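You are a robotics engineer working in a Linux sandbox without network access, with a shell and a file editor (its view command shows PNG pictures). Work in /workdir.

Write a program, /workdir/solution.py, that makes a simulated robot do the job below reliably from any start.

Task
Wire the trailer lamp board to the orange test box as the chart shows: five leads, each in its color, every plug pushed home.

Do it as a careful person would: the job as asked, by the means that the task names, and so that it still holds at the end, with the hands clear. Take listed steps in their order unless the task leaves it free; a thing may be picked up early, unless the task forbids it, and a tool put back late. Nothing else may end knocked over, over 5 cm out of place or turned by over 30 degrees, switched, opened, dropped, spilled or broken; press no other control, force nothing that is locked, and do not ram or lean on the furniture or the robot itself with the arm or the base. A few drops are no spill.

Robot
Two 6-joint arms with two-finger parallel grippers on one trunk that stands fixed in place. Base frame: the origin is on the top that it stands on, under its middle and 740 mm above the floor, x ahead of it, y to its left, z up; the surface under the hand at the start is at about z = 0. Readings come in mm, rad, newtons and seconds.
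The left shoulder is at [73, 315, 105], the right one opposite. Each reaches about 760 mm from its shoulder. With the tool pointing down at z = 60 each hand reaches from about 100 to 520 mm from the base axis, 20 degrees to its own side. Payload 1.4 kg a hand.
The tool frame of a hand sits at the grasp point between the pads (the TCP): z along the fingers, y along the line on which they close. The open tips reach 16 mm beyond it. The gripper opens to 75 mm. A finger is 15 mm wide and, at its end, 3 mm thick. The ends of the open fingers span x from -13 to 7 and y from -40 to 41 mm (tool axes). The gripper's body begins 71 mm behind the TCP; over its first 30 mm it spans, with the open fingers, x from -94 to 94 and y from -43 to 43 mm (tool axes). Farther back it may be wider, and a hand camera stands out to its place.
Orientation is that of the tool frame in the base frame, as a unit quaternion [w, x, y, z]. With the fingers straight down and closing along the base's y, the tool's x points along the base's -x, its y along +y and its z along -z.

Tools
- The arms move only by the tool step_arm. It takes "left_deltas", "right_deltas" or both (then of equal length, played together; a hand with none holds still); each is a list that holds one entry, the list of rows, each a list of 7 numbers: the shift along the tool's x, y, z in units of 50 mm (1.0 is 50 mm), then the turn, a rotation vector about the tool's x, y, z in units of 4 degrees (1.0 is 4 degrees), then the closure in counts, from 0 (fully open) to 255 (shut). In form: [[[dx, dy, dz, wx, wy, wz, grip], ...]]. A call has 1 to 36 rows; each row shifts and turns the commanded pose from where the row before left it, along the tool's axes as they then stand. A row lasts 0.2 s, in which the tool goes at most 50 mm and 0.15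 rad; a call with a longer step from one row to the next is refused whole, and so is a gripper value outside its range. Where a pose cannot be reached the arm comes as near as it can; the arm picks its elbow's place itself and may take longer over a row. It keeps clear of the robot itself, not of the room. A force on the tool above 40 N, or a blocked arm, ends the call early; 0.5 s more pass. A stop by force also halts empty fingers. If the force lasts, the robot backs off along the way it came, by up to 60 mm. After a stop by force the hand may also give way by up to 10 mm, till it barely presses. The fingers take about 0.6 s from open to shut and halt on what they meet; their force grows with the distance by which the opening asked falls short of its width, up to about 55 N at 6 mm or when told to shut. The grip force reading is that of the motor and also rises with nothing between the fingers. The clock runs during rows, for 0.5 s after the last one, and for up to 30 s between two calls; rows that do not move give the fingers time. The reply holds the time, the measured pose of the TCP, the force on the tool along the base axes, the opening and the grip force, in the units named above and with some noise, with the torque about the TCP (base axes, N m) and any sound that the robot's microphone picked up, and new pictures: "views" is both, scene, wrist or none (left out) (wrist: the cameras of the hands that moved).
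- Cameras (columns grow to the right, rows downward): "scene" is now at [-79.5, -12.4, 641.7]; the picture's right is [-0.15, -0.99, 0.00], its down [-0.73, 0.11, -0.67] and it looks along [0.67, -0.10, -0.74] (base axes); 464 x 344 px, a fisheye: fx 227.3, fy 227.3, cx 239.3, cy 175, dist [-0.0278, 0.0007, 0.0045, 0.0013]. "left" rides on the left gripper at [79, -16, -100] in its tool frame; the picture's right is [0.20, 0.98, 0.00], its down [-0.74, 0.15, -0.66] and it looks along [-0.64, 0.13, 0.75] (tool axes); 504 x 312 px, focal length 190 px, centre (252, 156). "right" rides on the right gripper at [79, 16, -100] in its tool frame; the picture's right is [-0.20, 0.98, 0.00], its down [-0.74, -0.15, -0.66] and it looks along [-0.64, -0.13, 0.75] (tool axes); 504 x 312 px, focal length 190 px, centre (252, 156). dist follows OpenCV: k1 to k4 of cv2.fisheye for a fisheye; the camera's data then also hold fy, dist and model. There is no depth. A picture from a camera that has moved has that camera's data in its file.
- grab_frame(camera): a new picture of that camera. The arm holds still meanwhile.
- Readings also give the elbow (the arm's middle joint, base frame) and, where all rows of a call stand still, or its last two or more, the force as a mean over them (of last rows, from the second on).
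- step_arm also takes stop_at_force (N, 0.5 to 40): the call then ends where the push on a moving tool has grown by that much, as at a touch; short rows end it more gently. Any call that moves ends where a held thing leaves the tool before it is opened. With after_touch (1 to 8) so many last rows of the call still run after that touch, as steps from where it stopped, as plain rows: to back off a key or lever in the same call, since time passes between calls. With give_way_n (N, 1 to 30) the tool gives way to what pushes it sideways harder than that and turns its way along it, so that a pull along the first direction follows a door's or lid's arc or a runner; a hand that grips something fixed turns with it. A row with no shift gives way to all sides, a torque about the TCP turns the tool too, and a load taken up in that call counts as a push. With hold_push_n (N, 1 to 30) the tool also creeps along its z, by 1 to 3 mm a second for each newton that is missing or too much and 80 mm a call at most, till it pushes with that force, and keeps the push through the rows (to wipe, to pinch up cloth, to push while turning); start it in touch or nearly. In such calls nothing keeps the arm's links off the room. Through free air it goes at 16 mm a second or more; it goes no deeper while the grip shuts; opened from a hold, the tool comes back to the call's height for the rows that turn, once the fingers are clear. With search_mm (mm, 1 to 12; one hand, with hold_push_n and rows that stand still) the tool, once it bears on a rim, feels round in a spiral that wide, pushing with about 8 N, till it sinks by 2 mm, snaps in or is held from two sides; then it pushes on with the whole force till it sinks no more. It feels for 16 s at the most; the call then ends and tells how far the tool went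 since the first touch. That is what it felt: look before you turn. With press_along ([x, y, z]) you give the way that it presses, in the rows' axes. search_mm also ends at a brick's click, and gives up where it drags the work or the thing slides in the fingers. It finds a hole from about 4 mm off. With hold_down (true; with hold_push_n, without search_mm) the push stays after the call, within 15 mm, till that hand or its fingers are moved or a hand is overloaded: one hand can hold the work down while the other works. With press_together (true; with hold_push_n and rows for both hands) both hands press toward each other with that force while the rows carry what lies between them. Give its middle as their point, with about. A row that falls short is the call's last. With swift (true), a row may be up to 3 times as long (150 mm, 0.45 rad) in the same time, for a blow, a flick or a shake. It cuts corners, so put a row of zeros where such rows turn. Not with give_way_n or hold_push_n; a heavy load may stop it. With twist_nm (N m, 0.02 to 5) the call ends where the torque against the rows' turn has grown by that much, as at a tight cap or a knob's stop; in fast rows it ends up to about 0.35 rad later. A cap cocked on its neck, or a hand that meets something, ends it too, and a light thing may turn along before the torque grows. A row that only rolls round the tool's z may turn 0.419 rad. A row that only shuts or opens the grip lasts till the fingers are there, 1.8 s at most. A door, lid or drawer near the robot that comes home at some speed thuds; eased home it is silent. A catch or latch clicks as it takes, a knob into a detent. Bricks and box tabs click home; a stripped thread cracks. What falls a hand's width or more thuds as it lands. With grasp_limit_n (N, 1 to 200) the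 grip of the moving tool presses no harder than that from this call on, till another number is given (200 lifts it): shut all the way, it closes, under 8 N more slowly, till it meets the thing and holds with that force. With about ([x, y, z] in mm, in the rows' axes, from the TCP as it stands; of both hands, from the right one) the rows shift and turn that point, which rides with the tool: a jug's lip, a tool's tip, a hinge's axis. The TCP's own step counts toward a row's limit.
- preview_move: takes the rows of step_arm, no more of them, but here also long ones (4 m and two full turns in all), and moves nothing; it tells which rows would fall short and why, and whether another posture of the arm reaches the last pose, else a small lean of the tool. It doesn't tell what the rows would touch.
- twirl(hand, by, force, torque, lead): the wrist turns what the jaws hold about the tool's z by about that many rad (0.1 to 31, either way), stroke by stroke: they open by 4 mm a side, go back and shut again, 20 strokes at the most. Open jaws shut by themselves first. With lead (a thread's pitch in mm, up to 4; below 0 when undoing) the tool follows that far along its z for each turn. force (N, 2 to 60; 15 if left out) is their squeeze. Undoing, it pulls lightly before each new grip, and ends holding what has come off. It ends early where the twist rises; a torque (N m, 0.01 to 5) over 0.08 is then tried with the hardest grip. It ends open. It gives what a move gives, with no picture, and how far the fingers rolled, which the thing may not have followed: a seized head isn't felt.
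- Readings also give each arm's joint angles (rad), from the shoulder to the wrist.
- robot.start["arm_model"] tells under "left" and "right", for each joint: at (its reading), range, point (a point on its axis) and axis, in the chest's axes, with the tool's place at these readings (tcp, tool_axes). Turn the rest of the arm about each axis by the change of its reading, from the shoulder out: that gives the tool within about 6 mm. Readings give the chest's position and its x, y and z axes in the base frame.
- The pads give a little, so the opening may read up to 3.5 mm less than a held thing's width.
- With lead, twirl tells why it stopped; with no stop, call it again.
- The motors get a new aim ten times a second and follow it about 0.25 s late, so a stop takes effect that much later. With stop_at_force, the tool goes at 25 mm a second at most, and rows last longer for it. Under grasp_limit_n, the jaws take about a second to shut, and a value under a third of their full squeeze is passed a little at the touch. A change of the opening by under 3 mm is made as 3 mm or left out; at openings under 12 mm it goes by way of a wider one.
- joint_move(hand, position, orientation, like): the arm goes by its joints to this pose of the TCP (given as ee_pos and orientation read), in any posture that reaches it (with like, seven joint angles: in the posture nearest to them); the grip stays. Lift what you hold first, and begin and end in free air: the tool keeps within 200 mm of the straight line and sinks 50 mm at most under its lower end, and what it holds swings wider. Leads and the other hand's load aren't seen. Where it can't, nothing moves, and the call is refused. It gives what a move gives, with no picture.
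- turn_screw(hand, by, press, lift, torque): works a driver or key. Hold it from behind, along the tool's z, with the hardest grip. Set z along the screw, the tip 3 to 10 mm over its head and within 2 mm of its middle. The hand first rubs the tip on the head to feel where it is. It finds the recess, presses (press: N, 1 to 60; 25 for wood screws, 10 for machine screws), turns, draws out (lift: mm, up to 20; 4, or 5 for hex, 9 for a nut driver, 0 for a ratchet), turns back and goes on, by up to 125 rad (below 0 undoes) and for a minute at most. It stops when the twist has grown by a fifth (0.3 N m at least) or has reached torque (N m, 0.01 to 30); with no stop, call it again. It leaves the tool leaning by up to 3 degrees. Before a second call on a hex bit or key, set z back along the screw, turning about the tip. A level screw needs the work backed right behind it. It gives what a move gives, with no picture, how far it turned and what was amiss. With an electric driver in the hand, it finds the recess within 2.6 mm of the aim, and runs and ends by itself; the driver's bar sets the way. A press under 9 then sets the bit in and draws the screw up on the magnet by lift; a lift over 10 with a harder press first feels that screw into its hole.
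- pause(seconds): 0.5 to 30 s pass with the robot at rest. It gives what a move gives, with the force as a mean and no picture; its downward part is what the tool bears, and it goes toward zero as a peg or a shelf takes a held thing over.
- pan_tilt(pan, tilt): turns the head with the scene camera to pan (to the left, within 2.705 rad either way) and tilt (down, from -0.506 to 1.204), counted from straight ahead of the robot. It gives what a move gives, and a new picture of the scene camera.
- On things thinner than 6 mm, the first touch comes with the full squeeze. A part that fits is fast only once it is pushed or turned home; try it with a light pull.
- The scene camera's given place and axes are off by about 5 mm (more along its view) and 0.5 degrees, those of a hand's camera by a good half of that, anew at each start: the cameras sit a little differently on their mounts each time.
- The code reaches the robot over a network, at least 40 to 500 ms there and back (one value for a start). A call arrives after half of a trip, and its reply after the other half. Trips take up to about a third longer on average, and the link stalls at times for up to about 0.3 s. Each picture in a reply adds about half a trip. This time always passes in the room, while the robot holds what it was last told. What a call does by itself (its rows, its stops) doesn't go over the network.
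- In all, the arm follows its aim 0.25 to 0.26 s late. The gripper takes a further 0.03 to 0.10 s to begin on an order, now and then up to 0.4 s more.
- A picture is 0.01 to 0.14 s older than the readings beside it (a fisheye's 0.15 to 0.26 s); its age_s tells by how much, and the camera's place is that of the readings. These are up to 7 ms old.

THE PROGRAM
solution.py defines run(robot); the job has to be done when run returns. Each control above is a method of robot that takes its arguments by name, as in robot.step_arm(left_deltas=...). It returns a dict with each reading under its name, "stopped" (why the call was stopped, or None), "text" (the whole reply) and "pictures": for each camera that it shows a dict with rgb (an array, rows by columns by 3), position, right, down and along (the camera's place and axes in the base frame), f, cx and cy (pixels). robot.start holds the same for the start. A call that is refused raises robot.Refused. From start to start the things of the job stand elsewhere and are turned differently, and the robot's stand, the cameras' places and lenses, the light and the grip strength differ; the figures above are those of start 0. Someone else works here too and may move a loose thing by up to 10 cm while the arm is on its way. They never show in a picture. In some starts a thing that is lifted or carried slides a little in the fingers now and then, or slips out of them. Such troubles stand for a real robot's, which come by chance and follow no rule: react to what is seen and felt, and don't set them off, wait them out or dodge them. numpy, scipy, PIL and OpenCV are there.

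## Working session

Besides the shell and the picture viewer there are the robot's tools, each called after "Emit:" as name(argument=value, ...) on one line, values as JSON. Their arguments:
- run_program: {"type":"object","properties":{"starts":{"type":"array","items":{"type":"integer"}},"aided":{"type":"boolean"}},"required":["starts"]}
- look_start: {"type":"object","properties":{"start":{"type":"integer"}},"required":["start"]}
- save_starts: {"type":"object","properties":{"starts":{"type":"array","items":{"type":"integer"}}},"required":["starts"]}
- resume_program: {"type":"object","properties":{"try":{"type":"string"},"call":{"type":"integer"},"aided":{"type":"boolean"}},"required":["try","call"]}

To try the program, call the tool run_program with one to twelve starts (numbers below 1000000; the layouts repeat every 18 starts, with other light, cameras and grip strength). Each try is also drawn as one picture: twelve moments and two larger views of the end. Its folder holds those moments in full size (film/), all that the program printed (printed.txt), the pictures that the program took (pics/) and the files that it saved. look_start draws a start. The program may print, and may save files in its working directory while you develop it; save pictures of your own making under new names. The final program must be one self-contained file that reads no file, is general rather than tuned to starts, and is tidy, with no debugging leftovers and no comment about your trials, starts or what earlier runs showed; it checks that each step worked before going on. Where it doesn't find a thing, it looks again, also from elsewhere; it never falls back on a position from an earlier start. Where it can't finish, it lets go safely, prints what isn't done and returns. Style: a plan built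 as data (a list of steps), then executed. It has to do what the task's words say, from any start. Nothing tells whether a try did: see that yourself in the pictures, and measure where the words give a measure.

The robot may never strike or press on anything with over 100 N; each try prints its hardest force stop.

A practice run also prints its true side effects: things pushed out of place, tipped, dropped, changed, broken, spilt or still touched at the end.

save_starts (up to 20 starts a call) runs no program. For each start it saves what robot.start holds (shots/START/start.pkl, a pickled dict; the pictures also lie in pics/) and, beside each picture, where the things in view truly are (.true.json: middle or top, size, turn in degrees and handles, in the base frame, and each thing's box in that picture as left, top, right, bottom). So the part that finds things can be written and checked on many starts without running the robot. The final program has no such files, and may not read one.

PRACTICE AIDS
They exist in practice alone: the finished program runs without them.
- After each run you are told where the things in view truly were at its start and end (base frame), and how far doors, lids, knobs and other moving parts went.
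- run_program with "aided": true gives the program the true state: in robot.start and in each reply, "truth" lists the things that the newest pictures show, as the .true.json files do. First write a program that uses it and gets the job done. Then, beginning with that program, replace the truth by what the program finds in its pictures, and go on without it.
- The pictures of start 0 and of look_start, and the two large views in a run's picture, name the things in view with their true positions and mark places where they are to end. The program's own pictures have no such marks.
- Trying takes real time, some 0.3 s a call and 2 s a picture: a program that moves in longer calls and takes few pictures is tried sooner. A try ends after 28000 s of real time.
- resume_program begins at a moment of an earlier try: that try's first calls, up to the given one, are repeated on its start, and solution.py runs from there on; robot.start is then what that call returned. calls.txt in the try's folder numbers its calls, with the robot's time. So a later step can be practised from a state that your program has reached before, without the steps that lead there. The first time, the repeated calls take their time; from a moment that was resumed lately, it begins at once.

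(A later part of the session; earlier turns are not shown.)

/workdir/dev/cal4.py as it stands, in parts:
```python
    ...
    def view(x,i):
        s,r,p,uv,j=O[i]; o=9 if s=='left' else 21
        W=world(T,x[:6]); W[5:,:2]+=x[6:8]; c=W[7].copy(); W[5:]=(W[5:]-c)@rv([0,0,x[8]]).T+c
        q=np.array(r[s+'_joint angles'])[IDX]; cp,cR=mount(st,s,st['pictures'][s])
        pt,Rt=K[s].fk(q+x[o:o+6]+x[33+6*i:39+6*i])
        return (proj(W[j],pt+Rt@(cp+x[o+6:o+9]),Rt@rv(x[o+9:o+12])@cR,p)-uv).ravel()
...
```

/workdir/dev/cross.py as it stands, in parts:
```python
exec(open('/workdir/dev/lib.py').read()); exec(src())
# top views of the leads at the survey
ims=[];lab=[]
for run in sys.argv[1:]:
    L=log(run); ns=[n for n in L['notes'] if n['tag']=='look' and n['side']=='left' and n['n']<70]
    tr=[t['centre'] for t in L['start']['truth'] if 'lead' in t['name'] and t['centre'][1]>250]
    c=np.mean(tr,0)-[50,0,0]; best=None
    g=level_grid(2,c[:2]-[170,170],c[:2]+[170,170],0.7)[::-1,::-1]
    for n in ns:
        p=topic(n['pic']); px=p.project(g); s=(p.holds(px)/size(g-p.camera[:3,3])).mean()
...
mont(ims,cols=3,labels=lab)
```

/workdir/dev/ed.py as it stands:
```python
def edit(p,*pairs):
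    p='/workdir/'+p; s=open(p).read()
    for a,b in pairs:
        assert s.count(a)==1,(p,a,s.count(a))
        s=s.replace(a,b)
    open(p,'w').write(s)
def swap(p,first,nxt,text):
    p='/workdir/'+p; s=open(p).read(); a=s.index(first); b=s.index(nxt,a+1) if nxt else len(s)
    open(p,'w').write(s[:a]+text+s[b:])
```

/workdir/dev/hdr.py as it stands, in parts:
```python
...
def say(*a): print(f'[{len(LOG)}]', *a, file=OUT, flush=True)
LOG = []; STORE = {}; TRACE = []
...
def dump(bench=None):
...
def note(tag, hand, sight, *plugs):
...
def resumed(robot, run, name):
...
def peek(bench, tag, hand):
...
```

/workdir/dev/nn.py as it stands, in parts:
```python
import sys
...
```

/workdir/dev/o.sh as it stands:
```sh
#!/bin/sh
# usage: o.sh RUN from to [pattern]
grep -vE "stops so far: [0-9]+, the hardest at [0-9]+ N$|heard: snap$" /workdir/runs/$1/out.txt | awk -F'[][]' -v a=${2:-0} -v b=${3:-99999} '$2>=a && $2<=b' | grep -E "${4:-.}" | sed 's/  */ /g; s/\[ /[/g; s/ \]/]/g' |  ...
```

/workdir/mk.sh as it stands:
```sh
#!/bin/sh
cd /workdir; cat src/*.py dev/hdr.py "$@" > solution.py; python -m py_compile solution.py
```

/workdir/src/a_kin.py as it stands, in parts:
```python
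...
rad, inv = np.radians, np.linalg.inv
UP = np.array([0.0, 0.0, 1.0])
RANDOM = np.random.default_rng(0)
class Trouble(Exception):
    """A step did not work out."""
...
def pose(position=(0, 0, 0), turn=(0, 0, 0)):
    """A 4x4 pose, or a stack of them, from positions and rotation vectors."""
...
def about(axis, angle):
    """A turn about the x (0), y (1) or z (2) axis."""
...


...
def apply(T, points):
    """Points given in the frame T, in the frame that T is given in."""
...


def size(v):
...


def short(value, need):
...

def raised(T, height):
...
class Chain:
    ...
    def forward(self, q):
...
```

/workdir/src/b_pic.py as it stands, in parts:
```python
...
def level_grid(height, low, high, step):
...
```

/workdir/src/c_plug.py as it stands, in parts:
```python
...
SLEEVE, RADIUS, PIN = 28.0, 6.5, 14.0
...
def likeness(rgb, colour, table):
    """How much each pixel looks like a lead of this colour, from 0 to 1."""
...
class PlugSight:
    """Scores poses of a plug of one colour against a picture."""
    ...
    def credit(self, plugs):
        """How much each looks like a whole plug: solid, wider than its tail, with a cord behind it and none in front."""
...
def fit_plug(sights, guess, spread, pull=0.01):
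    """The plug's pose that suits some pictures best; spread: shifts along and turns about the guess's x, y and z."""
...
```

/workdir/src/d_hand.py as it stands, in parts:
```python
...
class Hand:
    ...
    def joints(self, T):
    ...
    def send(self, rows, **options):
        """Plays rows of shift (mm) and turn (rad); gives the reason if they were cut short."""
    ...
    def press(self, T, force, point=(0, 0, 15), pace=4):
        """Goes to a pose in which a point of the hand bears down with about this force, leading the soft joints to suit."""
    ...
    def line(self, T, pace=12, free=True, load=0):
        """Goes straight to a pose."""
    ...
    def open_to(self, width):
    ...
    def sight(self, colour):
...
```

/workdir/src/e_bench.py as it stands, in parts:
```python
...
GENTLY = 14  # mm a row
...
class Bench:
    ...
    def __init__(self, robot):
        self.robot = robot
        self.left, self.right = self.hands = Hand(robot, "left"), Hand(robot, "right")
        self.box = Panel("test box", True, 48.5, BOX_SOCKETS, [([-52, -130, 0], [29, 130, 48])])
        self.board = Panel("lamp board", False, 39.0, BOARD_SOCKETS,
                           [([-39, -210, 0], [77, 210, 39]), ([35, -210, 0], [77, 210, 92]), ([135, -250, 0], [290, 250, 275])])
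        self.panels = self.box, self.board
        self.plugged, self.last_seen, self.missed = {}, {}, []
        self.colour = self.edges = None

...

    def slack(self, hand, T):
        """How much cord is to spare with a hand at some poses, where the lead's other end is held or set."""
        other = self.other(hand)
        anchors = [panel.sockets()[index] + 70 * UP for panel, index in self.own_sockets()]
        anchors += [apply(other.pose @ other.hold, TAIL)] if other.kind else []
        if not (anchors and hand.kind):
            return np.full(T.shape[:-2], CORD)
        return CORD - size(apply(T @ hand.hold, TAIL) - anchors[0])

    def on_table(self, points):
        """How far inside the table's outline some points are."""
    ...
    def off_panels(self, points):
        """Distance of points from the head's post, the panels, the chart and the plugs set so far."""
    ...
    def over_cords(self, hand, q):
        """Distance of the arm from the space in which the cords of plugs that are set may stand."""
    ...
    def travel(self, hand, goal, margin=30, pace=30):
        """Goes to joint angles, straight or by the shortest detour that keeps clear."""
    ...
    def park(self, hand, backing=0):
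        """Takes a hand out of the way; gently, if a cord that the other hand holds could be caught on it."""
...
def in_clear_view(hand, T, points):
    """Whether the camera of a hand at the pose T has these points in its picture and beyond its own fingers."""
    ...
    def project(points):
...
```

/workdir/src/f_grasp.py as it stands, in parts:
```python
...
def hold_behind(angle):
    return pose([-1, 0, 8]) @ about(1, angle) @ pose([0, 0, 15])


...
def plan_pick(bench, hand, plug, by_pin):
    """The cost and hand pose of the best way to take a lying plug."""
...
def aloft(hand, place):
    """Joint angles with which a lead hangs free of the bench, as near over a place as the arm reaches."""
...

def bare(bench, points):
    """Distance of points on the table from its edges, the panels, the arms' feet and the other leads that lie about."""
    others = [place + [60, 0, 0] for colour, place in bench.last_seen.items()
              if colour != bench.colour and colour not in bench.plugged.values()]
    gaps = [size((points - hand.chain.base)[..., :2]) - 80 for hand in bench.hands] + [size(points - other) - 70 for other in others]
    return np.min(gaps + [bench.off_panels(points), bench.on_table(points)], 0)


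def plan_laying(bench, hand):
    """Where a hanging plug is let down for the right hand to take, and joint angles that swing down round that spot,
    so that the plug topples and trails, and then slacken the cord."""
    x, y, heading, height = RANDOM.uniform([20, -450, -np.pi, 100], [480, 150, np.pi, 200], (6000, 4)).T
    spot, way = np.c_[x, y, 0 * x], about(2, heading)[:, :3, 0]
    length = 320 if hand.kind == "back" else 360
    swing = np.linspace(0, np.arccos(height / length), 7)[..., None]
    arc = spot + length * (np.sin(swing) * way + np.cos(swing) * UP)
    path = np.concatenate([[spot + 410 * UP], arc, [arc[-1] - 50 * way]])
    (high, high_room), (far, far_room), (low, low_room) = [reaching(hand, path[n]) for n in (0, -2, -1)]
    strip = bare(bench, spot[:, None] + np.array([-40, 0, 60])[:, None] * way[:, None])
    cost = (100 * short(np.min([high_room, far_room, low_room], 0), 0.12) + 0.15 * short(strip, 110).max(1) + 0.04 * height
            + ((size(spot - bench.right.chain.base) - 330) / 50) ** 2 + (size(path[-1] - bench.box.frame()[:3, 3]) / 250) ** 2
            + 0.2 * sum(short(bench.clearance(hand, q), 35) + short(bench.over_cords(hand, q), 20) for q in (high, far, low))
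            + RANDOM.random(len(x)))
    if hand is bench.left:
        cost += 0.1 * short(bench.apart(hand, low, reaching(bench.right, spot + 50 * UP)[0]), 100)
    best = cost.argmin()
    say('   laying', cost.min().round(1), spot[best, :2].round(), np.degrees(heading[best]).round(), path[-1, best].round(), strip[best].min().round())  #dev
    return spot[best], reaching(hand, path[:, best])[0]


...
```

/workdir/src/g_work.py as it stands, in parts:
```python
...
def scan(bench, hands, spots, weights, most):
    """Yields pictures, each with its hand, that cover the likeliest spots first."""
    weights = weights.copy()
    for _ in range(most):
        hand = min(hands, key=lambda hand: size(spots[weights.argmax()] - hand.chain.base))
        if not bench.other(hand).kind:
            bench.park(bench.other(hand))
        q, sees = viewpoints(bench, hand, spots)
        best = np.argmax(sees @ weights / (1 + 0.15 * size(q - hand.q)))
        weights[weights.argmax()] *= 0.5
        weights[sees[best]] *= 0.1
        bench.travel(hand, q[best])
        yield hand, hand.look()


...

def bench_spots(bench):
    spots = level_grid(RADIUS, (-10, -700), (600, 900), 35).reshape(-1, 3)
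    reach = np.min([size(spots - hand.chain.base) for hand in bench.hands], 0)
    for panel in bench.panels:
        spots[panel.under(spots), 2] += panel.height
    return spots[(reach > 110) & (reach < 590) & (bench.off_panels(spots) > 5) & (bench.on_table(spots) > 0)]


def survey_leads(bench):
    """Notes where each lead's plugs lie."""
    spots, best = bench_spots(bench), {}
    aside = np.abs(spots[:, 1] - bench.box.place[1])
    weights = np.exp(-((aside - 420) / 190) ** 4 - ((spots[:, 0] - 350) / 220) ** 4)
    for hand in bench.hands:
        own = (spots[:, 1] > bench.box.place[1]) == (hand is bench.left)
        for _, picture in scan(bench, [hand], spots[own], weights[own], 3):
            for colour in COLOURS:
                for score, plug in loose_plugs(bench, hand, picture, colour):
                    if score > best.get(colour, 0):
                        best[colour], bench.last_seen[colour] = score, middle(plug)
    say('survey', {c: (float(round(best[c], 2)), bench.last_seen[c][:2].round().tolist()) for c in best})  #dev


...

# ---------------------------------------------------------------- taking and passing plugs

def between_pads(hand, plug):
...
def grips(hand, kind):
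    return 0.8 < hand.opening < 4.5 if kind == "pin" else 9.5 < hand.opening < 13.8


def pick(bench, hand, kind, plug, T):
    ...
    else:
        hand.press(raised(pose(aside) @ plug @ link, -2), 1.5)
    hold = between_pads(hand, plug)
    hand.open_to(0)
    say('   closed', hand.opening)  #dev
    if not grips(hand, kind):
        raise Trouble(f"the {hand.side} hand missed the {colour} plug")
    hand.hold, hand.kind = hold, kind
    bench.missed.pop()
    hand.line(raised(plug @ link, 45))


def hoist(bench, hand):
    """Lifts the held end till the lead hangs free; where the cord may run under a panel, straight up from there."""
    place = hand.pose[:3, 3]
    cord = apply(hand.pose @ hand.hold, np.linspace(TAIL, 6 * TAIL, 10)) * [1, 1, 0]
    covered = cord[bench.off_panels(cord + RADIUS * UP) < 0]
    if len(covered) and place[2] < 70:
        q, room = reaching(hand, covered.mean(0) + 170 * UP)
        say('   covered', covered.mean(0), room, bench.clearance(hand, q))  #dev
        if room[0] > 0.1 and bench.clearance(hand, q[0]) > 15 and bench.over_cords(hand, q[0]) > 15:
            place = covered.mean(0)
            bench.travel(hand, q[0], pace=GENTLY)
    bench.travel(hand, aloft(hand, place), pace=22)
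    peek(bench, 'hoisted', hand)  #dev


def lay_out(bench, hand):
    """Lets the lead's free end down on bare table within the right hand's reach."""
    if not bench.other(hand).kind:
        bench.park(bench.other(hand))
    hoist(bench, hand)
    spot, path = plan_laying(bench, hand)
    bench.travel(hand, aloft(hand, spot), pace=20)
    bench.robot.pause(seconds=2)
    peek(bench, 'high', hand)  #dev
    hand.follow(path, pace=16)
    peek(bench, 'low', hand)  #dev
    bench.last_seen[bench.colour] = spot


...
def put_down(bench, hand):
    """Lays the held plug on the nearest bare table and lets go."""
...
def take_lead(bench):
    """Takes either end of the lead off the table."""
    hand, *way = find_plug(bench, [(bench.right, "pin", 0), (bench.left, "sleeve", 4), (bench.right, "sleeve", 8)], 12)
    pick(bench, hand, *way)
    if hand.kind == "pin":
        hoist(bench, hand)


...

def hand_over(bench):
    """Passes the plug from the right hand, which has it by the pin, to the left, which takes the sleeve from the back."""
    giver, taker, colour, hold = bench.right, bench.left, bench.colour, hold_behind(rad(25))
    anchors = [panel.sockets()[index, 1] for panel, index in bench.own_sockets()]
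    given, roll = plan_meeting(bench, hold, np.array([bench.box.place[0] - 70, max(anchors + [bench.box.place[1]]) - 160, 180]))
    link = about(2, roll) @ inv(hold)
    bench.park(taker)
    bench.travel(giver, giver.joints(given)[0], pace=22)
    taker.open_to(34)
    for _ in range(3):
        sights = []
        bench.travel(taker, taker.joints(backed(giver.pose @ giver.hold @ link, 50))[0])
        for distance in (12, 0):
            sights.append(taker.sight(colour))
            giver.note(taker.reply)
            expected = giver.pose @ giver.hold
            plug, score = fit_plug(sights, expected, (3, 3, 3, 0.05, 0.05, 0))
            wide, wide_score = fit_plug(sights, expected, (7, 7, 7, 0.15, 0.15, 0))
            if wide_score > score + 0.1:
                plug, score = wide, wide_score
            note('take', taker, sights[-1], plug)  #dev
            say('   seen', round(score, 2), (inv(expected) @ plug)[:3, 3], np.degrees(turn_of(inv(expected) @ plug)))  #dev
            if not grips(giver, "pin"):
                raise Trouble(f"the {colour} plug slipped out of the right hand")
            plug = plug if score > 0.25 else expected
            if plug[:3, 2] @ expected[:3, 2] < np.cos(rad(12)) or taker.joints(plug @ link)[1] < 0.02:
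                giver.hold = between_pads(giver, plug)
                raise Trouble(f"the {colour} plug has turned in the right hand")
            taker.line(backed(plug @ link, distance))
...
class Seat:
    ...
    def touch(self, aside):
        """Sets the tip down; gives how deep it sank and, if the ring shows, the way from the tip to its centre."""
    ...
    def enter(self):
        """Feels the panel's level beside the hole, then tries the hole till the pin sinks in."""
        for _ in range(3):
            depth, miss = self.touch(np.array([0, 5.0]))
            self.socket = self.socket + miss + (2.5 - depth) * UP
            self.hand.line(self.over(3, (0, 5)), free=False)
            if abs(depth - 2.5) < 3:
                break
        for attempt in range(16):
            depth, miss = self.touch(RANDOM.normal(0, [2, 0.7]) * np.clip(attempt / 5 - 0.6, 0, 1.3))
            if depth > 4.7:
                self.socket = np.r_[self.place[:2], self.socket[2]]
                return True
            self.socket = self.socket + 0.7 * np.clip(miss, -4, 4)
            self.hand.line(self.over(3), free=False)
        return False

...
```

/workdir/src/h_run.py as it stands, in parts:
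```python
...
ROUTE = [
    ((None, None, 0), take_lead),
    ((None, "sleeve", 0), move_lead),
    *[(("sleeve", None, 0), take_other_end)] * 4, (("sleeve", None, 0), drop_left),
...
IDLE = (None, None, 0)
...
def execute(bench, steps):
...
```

View /workdir/pics/a.png

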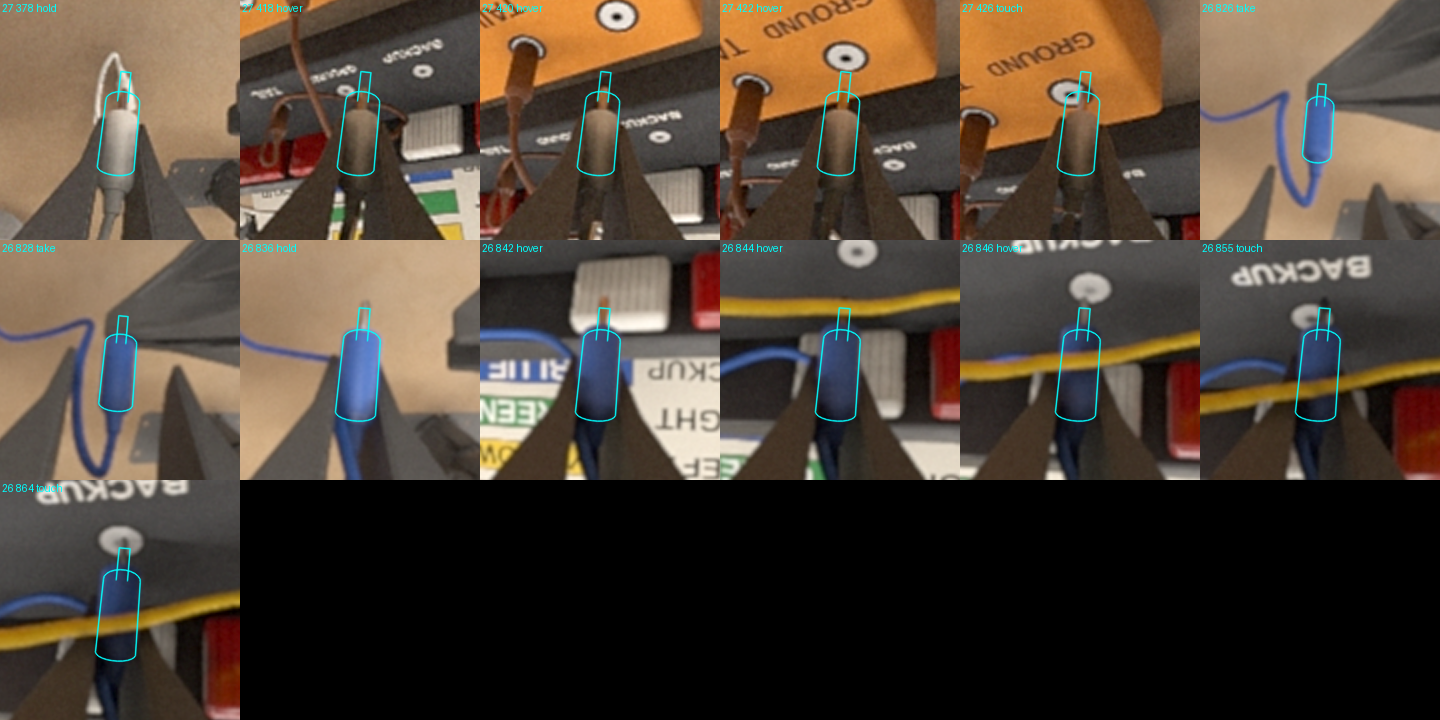

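```bash
cd /workdir; cat > dev/hi3.py <<'E'
import re,glob,sys
import numpy as np
np.set_printoptions(precision=1,suppress=True)
rows=[]
for d in sorted(glob.glob(f'/workdir/runs/{sys.argv[1]}_start*')):
    txt=open(d+'/out.txt').read(); last=None
    for p in re.split(r'\n(?=\[\d+\] STEP)',txt)[1:]:
        m=re.match(r'\[(\d+)\] STEP (\w+) \((.*?)\) (\w+)',p)
        h=re.search(r'\[(\d+)\]\s+hold left score (\S+) off \[(.*?)\] angle \[(.*?)\] (\S+)',p); c=re.findall(r'closed (\S+)',p)
        if h: last=(d[14:17]+d[23:],h[1],m[2],float(h[2]),np.array(h[3].split(),float),float(c[-1]) if c else 0,float(h[5]))
        if m[4]=='insert' and last and ' sunk ' in p:
            s=re.findall(r'sunk (\S+)',p); rows.append(last+(float(s[0]),len(s),'TROUBLE' in p)); last=None
off=np.array([r[4] for r in rows]); print(len(rows),off.mean(0),off.std(0))
for r in rows:
    if np.linalg.norm(r[4])>3.6 or r[8]>4 or r[3]<0.35 or abs(r[7]-2.3)>2.3: print(*r)
E
python3 dev/hi3.py '02[67]'
```

```text
238 [-0.3  0.3 -0.3] [0.8 0.3 1. ]
02610 311 brown 0.59 [-0.6  0.1  1.1] 11.6 11.6 1.9 5 False
02611 472 brown 0.32 [0.2 0.  1. ] 11.7 11.7 2.7 2 False
02611 674 yellow 0.27 [-0.5  0.3 -1.2] 11.7 11.7 1.7 2 False
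02611 858 white 0.3 [0.9 0.1 1.9] 11.4 11.4 2.6 2 False
02611 928 white 0.23 [ 0.1  0.  -0.2] 11.6 11.6 0.4 2 False
02612 408 white 0.33 [-1.1  0.1 -0.6] 11.5 11.5 1.8 2 False
02612 613 yellow 0.28 [-0.2 -0.3  0.5] 12.2 11.8 1.5 2 False
02612 809 blue 0.33 [-0.8  0.2 -1. ] 11.5 11.5 1.4 2 False
02613 1259 blue 0.21 [-0.9 -0.  -1. ] 11.6 11.6 2.2 2 False
02613 1440 white 0.12 [-0.1 -0.2  0.8] 12.6 12.2 -0.5 8 False
02614 537 white 0.24 [-0.2  0.1 -0. ] 11.8 11.8 2.0 3 False
02615 1144 white 0.32 [-0.3 -0.1  0.5] 11.4 11.4 2.7 2 False
02616 708 white 0.16 [-0.2 -0.2  0.2] 12.1 12.1 1.3 3 False
02616 1089 yellow 0.28 [-0.7 -0.3  0.4] 11.7 11.7 -0.3 2 False
02617 604 white 0.26 [-0.1  0.2 -0.2] 11.5 11.5 2.2 2 False
0266 816 yellow 0.18 [3.  0.2 4.3] 11.7 11.7 3.2 4 True
0266 1005 yellow 0.43 [1.  0.6 0. ] 11.7 11.7 2.5 5 False
0266 1237 blue 0.55 [-0.4  0.4  0. ] 11.3 11.3 2.3 5 False
0266 1321 blue 0.65 [-0.1  0.7 -0. ] 11.7 11.7 3.2 5 False
0267 348 brown 0.19 [ 0.1  0.2 -0.3] 11.7 11.7 0.1 3 False
0267 436 white 0.25 [-0.5  0.  -0.3] 11.9 11.7 1.4 2 False
0267 874 blue 0.26 [-0.5  0.5 -0.8] 11.7 11.7 1.9 4 False
0269 228 brown 0.59 [-0.1  0.3  0.3] 11.8 11.8 2.4 5 False
0269 711 blue 0.36 [-0.3  0.5 -1.9] 11.5 11.5 2.2 6 False
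0269 818 blue 0.33 [-2.3  0.7 -4. ] 11.8 11.5 4.1 3 False
0269 1009 yellow 0.35 [3.2 0.2 4.1] 12.2 12.5 2.9 5 True
0269 1314 yellow 0.32 [-0.4  0.5 -1.2] 11.8 11.8 3.4 2 False
02718 475 white 0.24 [-1.   0.  -0.8] 11.6 11.6 1.6 4 False
02718 560 white 0.24 [-1.9 -0.3 -1.9] 11.9 11.9 -0.5 5 False
02718 665 yellow 0.28 [-0.7  0.2 -0.3] 11.6 11.6 1.3 4 False
02718 745 yellow 0.33 [-0.2  0.2  0.1] 11.9 11.9 1.4 4 False
02720 98 green 0.48 [2.1 0.2 3.4] 11.5 11.8 2.6 2 False
02721 334 brown 0.28 [0.3 0.1 0.3] 11.7 11.7 3.5 6 False
02721 901 yellow 0.29 [-0.3  0.3 -0.2] 11.7 11.7 0.6 2 False
02722 890 blue 0.43 [-0.7 -0.1  1.2] 11.6 11.6 -0.8 4 False
02723 457 white 0.33 [-0.2  0.2 -0.3] 11.7 11.7 1.1 2 False
02723 540 yellow 0.51 [-1.3  0.3 -0.1] 11.7 11.7 -0.1 3 False
02726 836 blue 0.56 [3.4 1.2 2.2] 12.1 11.7 4.4 7 True
02726 918 blue 0.31 [ 1.2  1.5 -2.1] 0 10.9 17.9 18 True
02727 378 white 0.29 [ 2.2 -0.3  4.2] 11.7 11.7 7.5 18 True
02727 621 white 0.33 [-0.6  0.3 -0.7] 11.7 11.7 2.7 3 False
02727 752 white 0.33 [0.6 0.5 0.4] 11.7 11.6 3.2 3 False
02727 1087 yellow 0.32 [-1.4 -0.2 -1. ] 12.0 12.0 2.0 2 False
02731 663 yellow 0.3 [-1.2  0.4 -1.7] 11.6 11.6 1.7 2 False
02731 824 blue 0.52 [-0.2  0.5 -0.5] 11.6 11.6 3.7 6 True
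02734 881 white 0.35 [-0.6  0.3 -0.8] 11.8 11.8 1.2 5 False
```

```bash
cd /workdir; W=190 dev/o.sh 027_start26 85 160 "STEP|TROUBLE|seen|closed|meet|covered"; W=190 dev/o.sh 027_start26 1110 1135; W=190 dev/o.sh 027_start34 930 950;  python3 dev/nn.py take,pick 60 027_start26:95:160 027_start26:1110:1135 027_start34:930:950
```

```text
[85] seen 0.22 [-10.1 4.4 4.] [14.4 7.1 0.]
[87] seen 0.21 [-9.8 4.5 4.6] [17. 7. 0.]
[92] closed 0.0
[96] seen 0.2 [-9.4 6.1 4.4] [14.4 8.6 0.]
[98] seen 0.19 [-9.4 6.8 3.4] [16.3 8.4 -0.]
[100] closed 0.0
[104] seen 0.23 [-9.4 5.9 3.8] [13.3 7.8 -0.]
[106] seen 0.18 [-9.5 5.8 3.7] [12.7 8.3 -0.]
[108] closed 0.0
[110] TROUBLE the left hand can't take the brown plug over 
[117] STEP brown (None, 'pin', 0) hand_over 304
[117] meet 115 cost [12.9 13.1 13.5 13.1] [196. -13. 183.] roll 86.0 pin [-0.5 -0.8 -0.] giver [-0.4 0.8 -0.5] taker [-0.3 -0.9 -0.4]
[121] seen 0.21 [-9.2 4.7 3.9] [13.6 6.8 -0.]
[123] seen 0.2 [-9.9 4. 4.8] [13.8 5.7 -0.]
[126] closed 0.0
[130] seen 0.26 [-17.7 12.9 7.6] [-0.5 -3.2 0.]
[132] seen 0.06 [0.9 -0.9 -1.6] [0.3 0.6 0.]
[134] closed 0.0
[138] seen 0.24 [-18.7 11.6 10.2] [-4.3 -2.7 0.]
[140] seen 0.22 [-9.9 7.2 1.9] [15.7 9.2 0.]
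[142] closed 0.0
[144] TROUBLE the left hand can't take the brown plug over 
[151] STEP brown (None, 'pin', 0) hand_over 376
[151] meet 115 cost [13. 13.3 13.1 12.8] [203. -12. 182.] roll 88.0 pin [-0.6 -0.8 0.1] giver [-0.4 0.8 -0.5] taker [-0.4 -0.9 -0.3]
[155] seen 0.28 [-10.4 4.9 3.3] [13.5 10.1 -0.]
[155] TROUBLE the brown plug has turned in the right hand 
[1112] truth [([399.0, 208.0, 51.0], 0), ([282.0, 40.0, 61.0], 0)]
[1114] STEP white (None, None, 0) take_lead 2886
[1116] too awkward right pin 156.0 [425. 680. 7.] [-1. -0.2]
[1116] too awkward right sleeve 154.0 [425. 680. 7.] [-1. -0.2]
[1116] too awkward right pin 155.0 [420. 713. 7.] [-1. -0.1]
[1116] too awkward right sleeve 152.0 [420. 713. 7.] [-1. -0.1]
[1116] found white views 1 costs [6.9 7.4]
[1116] pick white left sleeve [424.9 680.1 6.5] [-1. -0.2] angle 115.0 tilt 0.0
[1119] seen 0.64 [0. 1.1 0.1]
[1120] robot: step_arm stopped in row 5 (left hand): the force on the tool passed its limit at 40 N (the readings are from after the stop); the commanded pose is now the measured one
[1121] TROUBLE the left arm was stopped: stopped in row 5 (left hand): the force on the tool passed its limit at 40 N (the readings are from after the stop); the commanded pose is now the me
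[1128] STEP white (None, None, 0) take_lead 2926
[1130] too awkward right pin 154.0 [424. 680. 7.] [-1. -0.2]
[1130] too awkward right sleeve 154.0 [424. 680. 7.] [-1. -0.2]
[1130] too awkward right pin 154.0 [419. 715. 7.] [-1. -0.2]
[1130] too awkward right sleeve 152.0 [419. 715. 7.] [-1. -0.2]
[1130] found white views 1 costs [8.3 17.]
[1130] pick white left sleeve [418.6 715.4 6.5] [-1. -0.2] angle 120.0 tilt 4.0
[1133] seen 0.59 [0. 4. -2.1]
[1135] seen 0.4 [0. -0.5 -4.]
[931] STEP yellow (None, None, 0) take_lead 2315
[933] too awkward right pin 158.0 [450. 611. 7.] [-1. 0.1]
[933] too awkward right sleeve 159.0 [450. 611. 7.] [-1. 0.1]
[933] too awkward right pin 160.0 [446. 579. 7.] [-1. 0.1]
[933] too awkward right sleeve 159.0 [446. 579. 7.] [-1. 0.1]
[933] found yellow views 1 costs [7.7 9.6]
[933] pick yellow left sleeve [449.7 611.2 6.5] [-1. 0.1] angle 105.0 tilt 0.0
[936] seen 0.84 [0. -1.7 -3.2]
[938] seen 0.74 [0. 1.2 0.8]
[939] crowd [1.2 1.4 1.7 1.5] [-0. -0. 0.]
[946] settle [4.5 7.3 7.8 7.5 3.3 4.3] 
[946] TROUBLE something holds the left hand back 
```

View /workdir/pics/a.png

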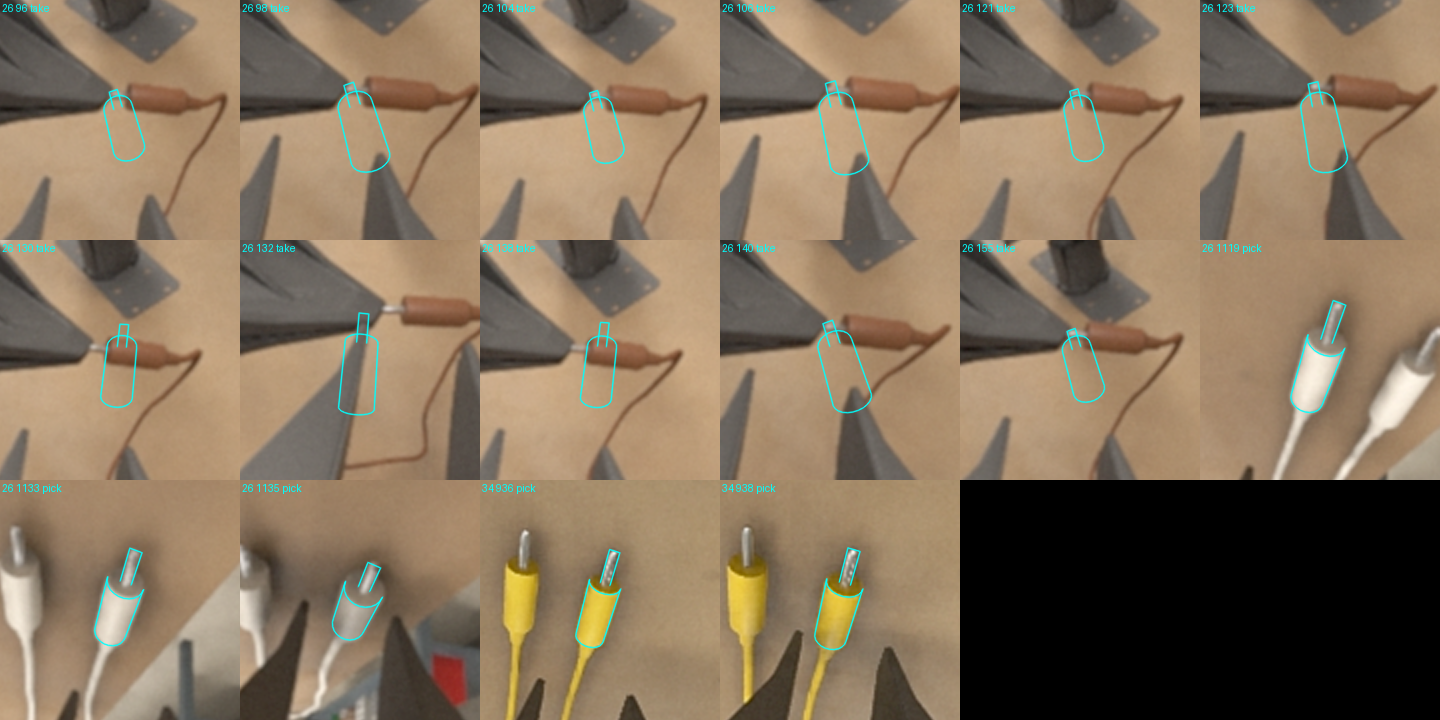

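```bash
cd /workdir; for x in 024_start0:892 024_start4:466 026_start13:982 026_start15:1031 026_start9:1129 026_start10:965; do r=${x%:*}; n=${x#*:}; echo $r; W=120 dev/o.sh $r $((n-40)) $((n+3)) "STEP|pop|CHANGES" | tail -3; done; sed -i 's/n\[.side.\]==.left. and/n["side"]==SIDE and/; s/t\[.centre.\]\[1\]>250/(t["centre"][1]>250)==(SIDE=="left")/; s/^ims=\[\];lab=\[\]/ims=[];lab=[];SIDE=sys.argv.pop(1)/; s/,0.7)/,1.2)/; s/cols=3/cols=6/' dev/cross.py; python3 dev/cross.py left 027_start18 027_start19 027_start20 027_start21 027_start22 027_start23 026_start6 026_start7 026_start8 026_start9 026_start10 026_start11 026_start12 026_start13 026_start14 026_start15 026_start16 026_start17; cp pics/a.png pics/b.png; python3 dev/cross.py right 027_start18 027_start19 027_start20 027_start21 027_start22 027_start23 026_start6 026_start7 026_start8 026_start9 026_start10 026_start11 026_start12 026_start13 026_start14 026_start15 026_start16 026_start17
```

```text
024_start0
[861] STEP blue ('back', 'pin', 0) insert 2054
[890] STEP blue ('back', 'pin', 0) insert 2136
[892] robot: step_arm heard: pop
024_start4
[435] STEP white ('back', None, 1) insert 929
[465] STEP white ('back', None, 1) insert 980
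[466] robot: step_arm heard: pop
026_start13
[970] STEP yellow (None, None, 1) unplug 2189
[982] robot: step_arm heard: pop
[984] STEP yellow ('back', None, 0) take_other_end 2224
026_start15
[1022] STEP white (None, None, 1) unplug 2380
[1031] robot: step_arm heard: pop
[1033] STEP white ('back', None, 0) take_other_end 2412
026_start9
[1116] STEP yellow (None, None, 1) unplug 2605
[1129] robot: step_arm heard: pop
[1131] STEP yellow ('back', None, 0) take_other_end 2644
026_start10
[965] robot: step_arm heard: pop
[966] CHANGES ['yellow'] [array([286. , 238.2, -0.4]), array([403.5, 234.7, -3.3])]
[966] STEP yellow (None, 'pin', 0) hand_over 2137
```

View /workdir/pics/b.png

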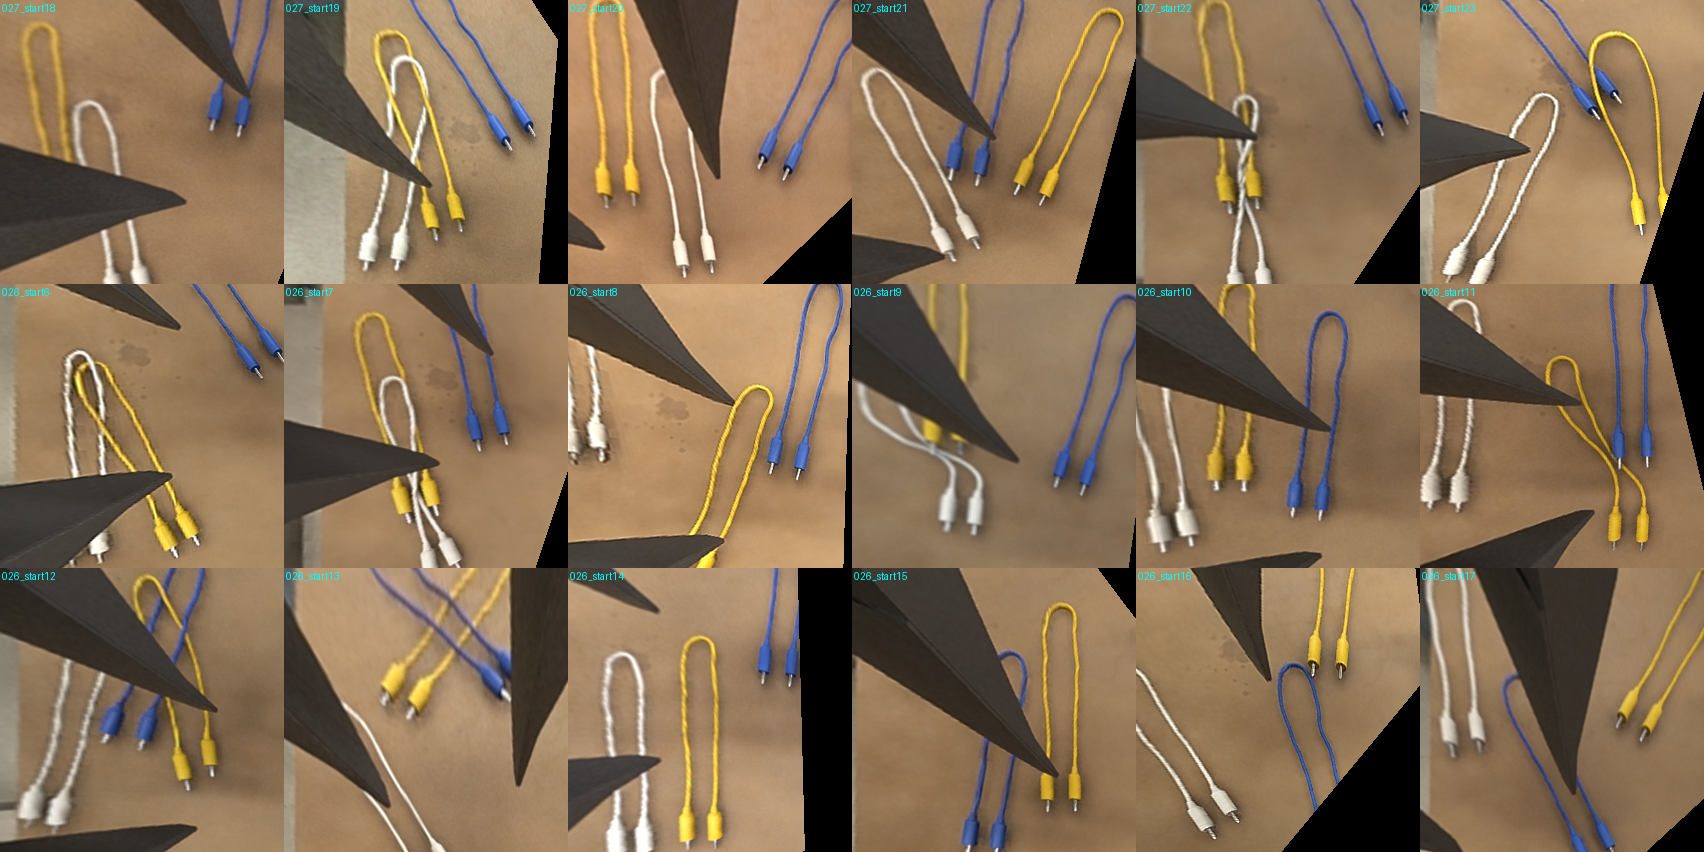

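View /workdir/pics/a.png

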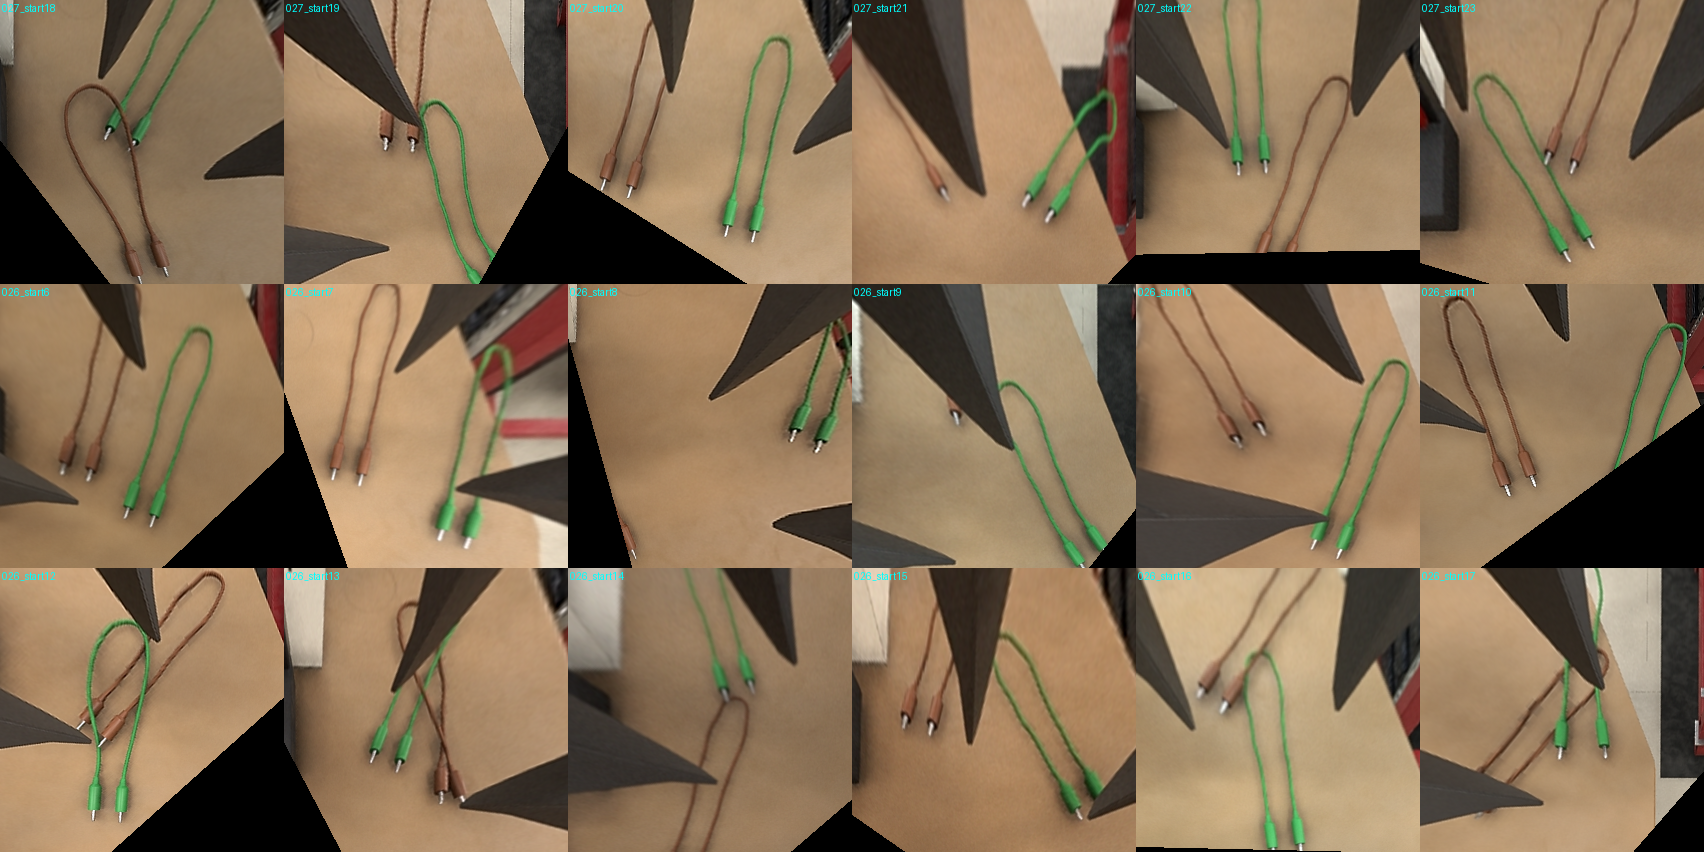

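```bash
cd /workdir; cat > /tmp/e1.py <<'E'
exec(open('/workdir/dev/ed.py').read())
edit('src/f_grasp.py',
 ("about(1, angle) @ pose([0, 0, 15])","about(1, angle) @ pose([0, 0, 18.5])"),
 ("""            + RANDOM.random(len(x)))
""","""            + 6 * np.exp(-(size(way - bench.last_way) / 0.5) ** 2) + RANDOM.random(len(x)))
"""),
 ("""    best = cost.argmin()
    say('   laying'""","""    best = cost.argmin()
    bench.last_way = way[best]
    say('   laying'"""),
 ("""def plan_laying(bench, hand):
    \"\"\"Where a hanging plug is let down for the right hand to take, and joint angles that swing down round that spot,
    so that the plug topples and trails, and then slacken the cord.\"\"\"
""","""def plan_laying(bench, hand):
    \"\"\"Where a hanging plug is let down for the right hand to take, and joint angles that swing down round that spot,
    so that the plug topples and trails, and then slacken the cord. A way that has just failed is not taken again.\"\"\"
"""),
 ("""def plan_laying(""","""def open_ground(bench, hand):
    \"\"\"A spot near a hand round which a lead can fall flat on the table.\"\"\"
    spots = bench_spots(bench)
    room = np.minimum(bench.on_table(spots), bench.off_panels(spots))
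    return spots[np.argmin(short(room, 180) + 0.2 * size((spots - hand.pose[:3, 3])[:, :2])
                           + 5 * short(90, np.abs(size(spots - hand.chain.base) - 390)))]


def plan_laying("""),
)
s=open('/workdir/src/g_work.py').read(); a=s.index('def bench_spots'); b=s.index('def survey_leads'); spots=s[a:b]
edit('src/g_work.py',(spots,''))
edit('src/f_grasp.py',("def bare(",spots+"def bare("))
edit('src/e_bench.py',
 ("self.plugged, self.last_seen, self.missed = {}, {}, []","self.plugged, self.last_seen, self.missed, self.last_way = {}, {}, [], UP"))
edit('src/f_grasp.py',
 ("""    others = [place + [60, 0, 0] for colour, place in bench.last_seen.items()
              if colour != bench.colour and colour not in bench.plugged.values()]
    gaps = [size((points - hand.chain.base)[..., :2]) - 80 for hand in bench.hands] + [size(points - other) - 70 for other in others]
""","""    gaps = [size((points - hand.chain.base)[..., :2]) - 80 for hand in bench.hands]
    gaps += [size(points - other - [60, 0, 0]) - 70 for other in bench.other_leads()]
"""))
edit('src/e_bench.py',
 ("""    def slack(self, hand, T):""","""    def other_leads(self):
        \"\"\"Where the other leads that are still loose were seen.\"\"\"
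        return [place for colour, place in self.last_seen.items() if colour != self.colour and colour not in self.plugged.values()]

    def slack(self, hand, T):"""))
edit('src/g_work.py',
 ("""    \"\"\"Yields pictures, each with its hand, that cover the likeliest spots first.\"\"\"
    weights = weights.copy()
""","""    \"\"\"Yields pictures from different places, each with its hand, that cover the likeliest spots first.\"\"\"
    weights, eyes = weights.copy(), [np.zeros(3)]
"""),
 ("""        best = np.argmax(sees @ weights / (1 + 0.15 * size(q - hand.q)))
""","""        eye = (hand.forward(q) @ hand.mount)[:, :3, 3]
        best = np.argmax(sees @ weights * np.minimum(size(eye[:, None] - eyes).min(1), 130) / (1 + 0.15 * size(q - hand.q)))
        eyes.append(eye[best])
"""),
 ("""# ---------------------------------------------------------------- taking and passing plugs
""","""def cord_votes(hand, picture, colour, points):
    \"\"\"Whether a picture shows something thin of a colour at some points, and whether it has them in view.\"\"\"
    like = likeness(picture.rgb, colour, hand.table)
    thin = cv2.dilate(cv2.morphologyEx(like, cv2.MORPH_TOPHAT, np.ones((11, 11))), np.ones((5, 5))) > 0.4
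    seen = in_clear_view(hand, picture.camera @ inv(hand.mount), points) & (size(points - picture.camera[:3, 3]) < 380)
    columns, rows = np.clip(picture.project(points), 0, 2 * picture.centre - 1).astype(int).T
    return np.array([thin[rows, columns] & seen, seen], float)


def find_cord(bench):
    \"\"\"A hand and its pose for pinching the cord of the lead at hand, at a place on which several pictures agree.\"\"\"
    space = np.vstack([level_grid(height, (0, -700), (620, 900), 5).reshape(-1, 3) for height in range(2, 140, 5)])
    gaps = bench.off_panels(space)
    space = space[(gaps > 8) & ((gaps < 80) | (space[:, 2] < 5)) & (bench.on_table(space) > 0)]
    spots, tally = bench_spots(bench), 0
    weights = 0.1 + np.exp(-(bench.off_panels(spots) / 100) ** 2)
    for most in (10, 3, 3):
        for hand, picture in scan(bench, bench.hands, spots, weights, most):
            tally = tally + cord_votes(hand, picture, bench.colour, space)
            note('cord', hand, PlugSight(picture, bench.colour, hand.table))  #dev
        share = tally[0] / (tally[1] + 1.5)
        best = np.argsort(-share)[:300]
        spots, weights = space[best], share[best] ** 4
    cord, ways = space[share > 0.6], []
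    STORE.setdefault('cords', []).append((len(LOG), space[share > 0.4], tally[:, share > 0.4]))  #dev
    for point in RANDOM.permutation(cord)[:40]:
        near = cord[size(cord - point) < 22]
        spreads, axes = np.linalg.eigh(np.cov(near[:, :2].T, bias=True))
        centre = np.maximum(cord[size(cord - point) < 12].mean(0) - 5 * UP, [-np.inf, -np.inf, RADIUS])
        along = pose(centre) @ about(2, np.arctan2(*axes[::-1, 1])) @ about(1, np.pi / 2) @ pose([0, 0, 18])
        for hand in bench.hands if spreads[1] > 40 + 2 * spreads[0] else []:
            cost, T = plan_pick(bench, hand, along, False)
            ways.append((cost + 0.3 * short(bench.over_cords(hand, hand.joints(T)[0]), 0) + 4 * RANDOM.random(), hand, T))
    say('   cord', len(cord), share.max(), np.sort([way[0] for way in ways])[:6])  #dev
    if not ways or min(way[0] for way in ways) > 45:
        raise Trouble(f"the {bench.colour} cord isn't seen where it can be taken")
    return min(ways, key=lambda way: way[0])[1:]


# ---------------------------------------------------------------- taking and passing plugs
"""),
 ("""    return 0.8 < hand.opening < 4.5 if kind == "pin" else 9.5 < hand.opening < 13.8
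""","""    least, most = {"pin": (0.8, 4.5), "cord": (0.3, 13.8)}.get(kind, (9.5, 13.8))
    return least < hand.opening < most
"""),
 ("""    bench.missed.pop()
""","""    bench.missed.pop()
    bench.last_way = UP
"""),
 ("""def lay_out(bench, hand):""","""def shake_free(bench, hand):
    \"\"\"Swings the hanging lead over open ground, so that another one that has come along with it falls off.\"\"\"
    bench.travel(hand, aloft(hand, open_ground(bench, hand)), pace=22)
    for way in [[25, -25, 0], [25, 25, 0]] * 2:
        hand.send(np.outer([1, -1, -1, 1] * 4 + [0] * 4, np.r_[way @ hand.pose[:3, :3], 0, 0, 0]))
    peek(bench, 'shaken', hand)  #dev


def lay_out(bench, hand):"""),
 ("""    if hand.kind == "pin":
        hoist(bench, hand)
""","""    hoist(bench, hand)
    if any(size(other - bench.last_seen[bench.colour]) < 280 for other in bench.other_leads()):
        shake_free(bench, hand)


def fetch_lead(bench):
    \"\"\"Lifts a lead whose plugs can't be taken by its cord, and lays it on open ground.\"\"\"
    hand, T = find_cord(bench)
    bench.park(bench.other(hand))
    hand.open_to(26)
    bench.travel(hand, hand.joints(raised(T, 60))[0])
    hand.line(raised(T, 5))
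    hand.press(raised(T, -2), 1.5)
    peek(bench, 'pinch', hand); note('cord', hand, hand.sight(bench.colour))  #dev
    hand.open_to(0)
    say('   pinched', hand.side, T[:3, 3], hand.opening)  #dev
    if not grips(hand, "cord"):
        raise Trouble(f"the {hand.side} hand missed the {bench.colour} cord")
    hand.hold, hand.kind = np.eye(4), "cord"
    hand.line(raised(T, 45))
    bench.travel(hand, aloft(hand, T[:3, 3]), pace=GENTLY)
    bench.travel(hand, aloft(hand, open_ground(bench, hand)), pace=GENTLY)
    put_down(bench, hand)
"""),
 ("""            plug, score = fit_plug(sights, expected, (3, 3, 3, 0.05, 0.05, 0))
            wide, wide_score = fit_plug(sights, expected, (7, 7, 7, 0.15, 0.15, 0))
            if wide_score > score + 0.1:
                plug, score = wide, wide_score
""","""            plug, score = fit_offered(sights, giver)
"""),
 ("""def hand_over(bench):""","""def fit_offered(sights, giver):
    \"\"\"The pose and score of a plug held by its pin, which may have slid or swung round between the pads.\"\"\"
    expected, pivot = giver.pose @ giver.hold, pose(apply(giver.hold, [0, 0, 8]))
    plug, score = fit_plug(sights, expected, (3, 3, 3, 0.05, 0.05, 0))
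    swung = giver.pose @ pivot @ about(1, rad(np.arange(-120, 121, 6))) @ inv(pivot) @ giver.hold
    for guess in (expected, swung[np.argmax(sights[-1].credit(swung))]):
        other, other_score = fit_plug(sights, guess, (7, 7, 7, 0.15, 0.15, 0))
        if other_score > score + 0.1:
            plug, score = other, other_score
    return plug, score


def hand_over(bench):"""),
 ("""        for attempt in range(16):
            depth, miss = self.touch(RANDOM.normal(0, [2, 0.7]) * np.clip(attempt / 5 - 0.6, 0, 1.3))
""","""        for attempt, ahead in enumerate([0, 0, 0, 0, 1.5, -1.5, 3, -3, 5, -5, 7, -7, 9, -9, 2, -2, 4, -4, 6, -6]):
            depth, miss = self.touch(np.array([ahead, RANDOM.normal(0, 0.06 * attempt)]))
"""),
)
edit('src/h_run.py',
 ("""    ((None, None, 0), take_lead),
""","""    *[((None, None, 0), take_lead)] * 2, ((None, None, 0), fetch_lead),
    (("cord", None, 0), drop_left), ((None, "cord", 0), drop_right),
"""))
E
python3 /tmp/e1.py; cat > dev/k2.py <<'E'
def run(robot):
    try:
        b = resumed(robot, '027_start19', 's523')
        execute(b, [('yellow', IDLE, fetch_lead)])
        execute(b, [('yellow', IDLE, take_lead)])
    except Exception: print(traceback.format_exc())
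    finally: dump()
E
./mk.sh dev/k2.py
```

```text
(no output)
```

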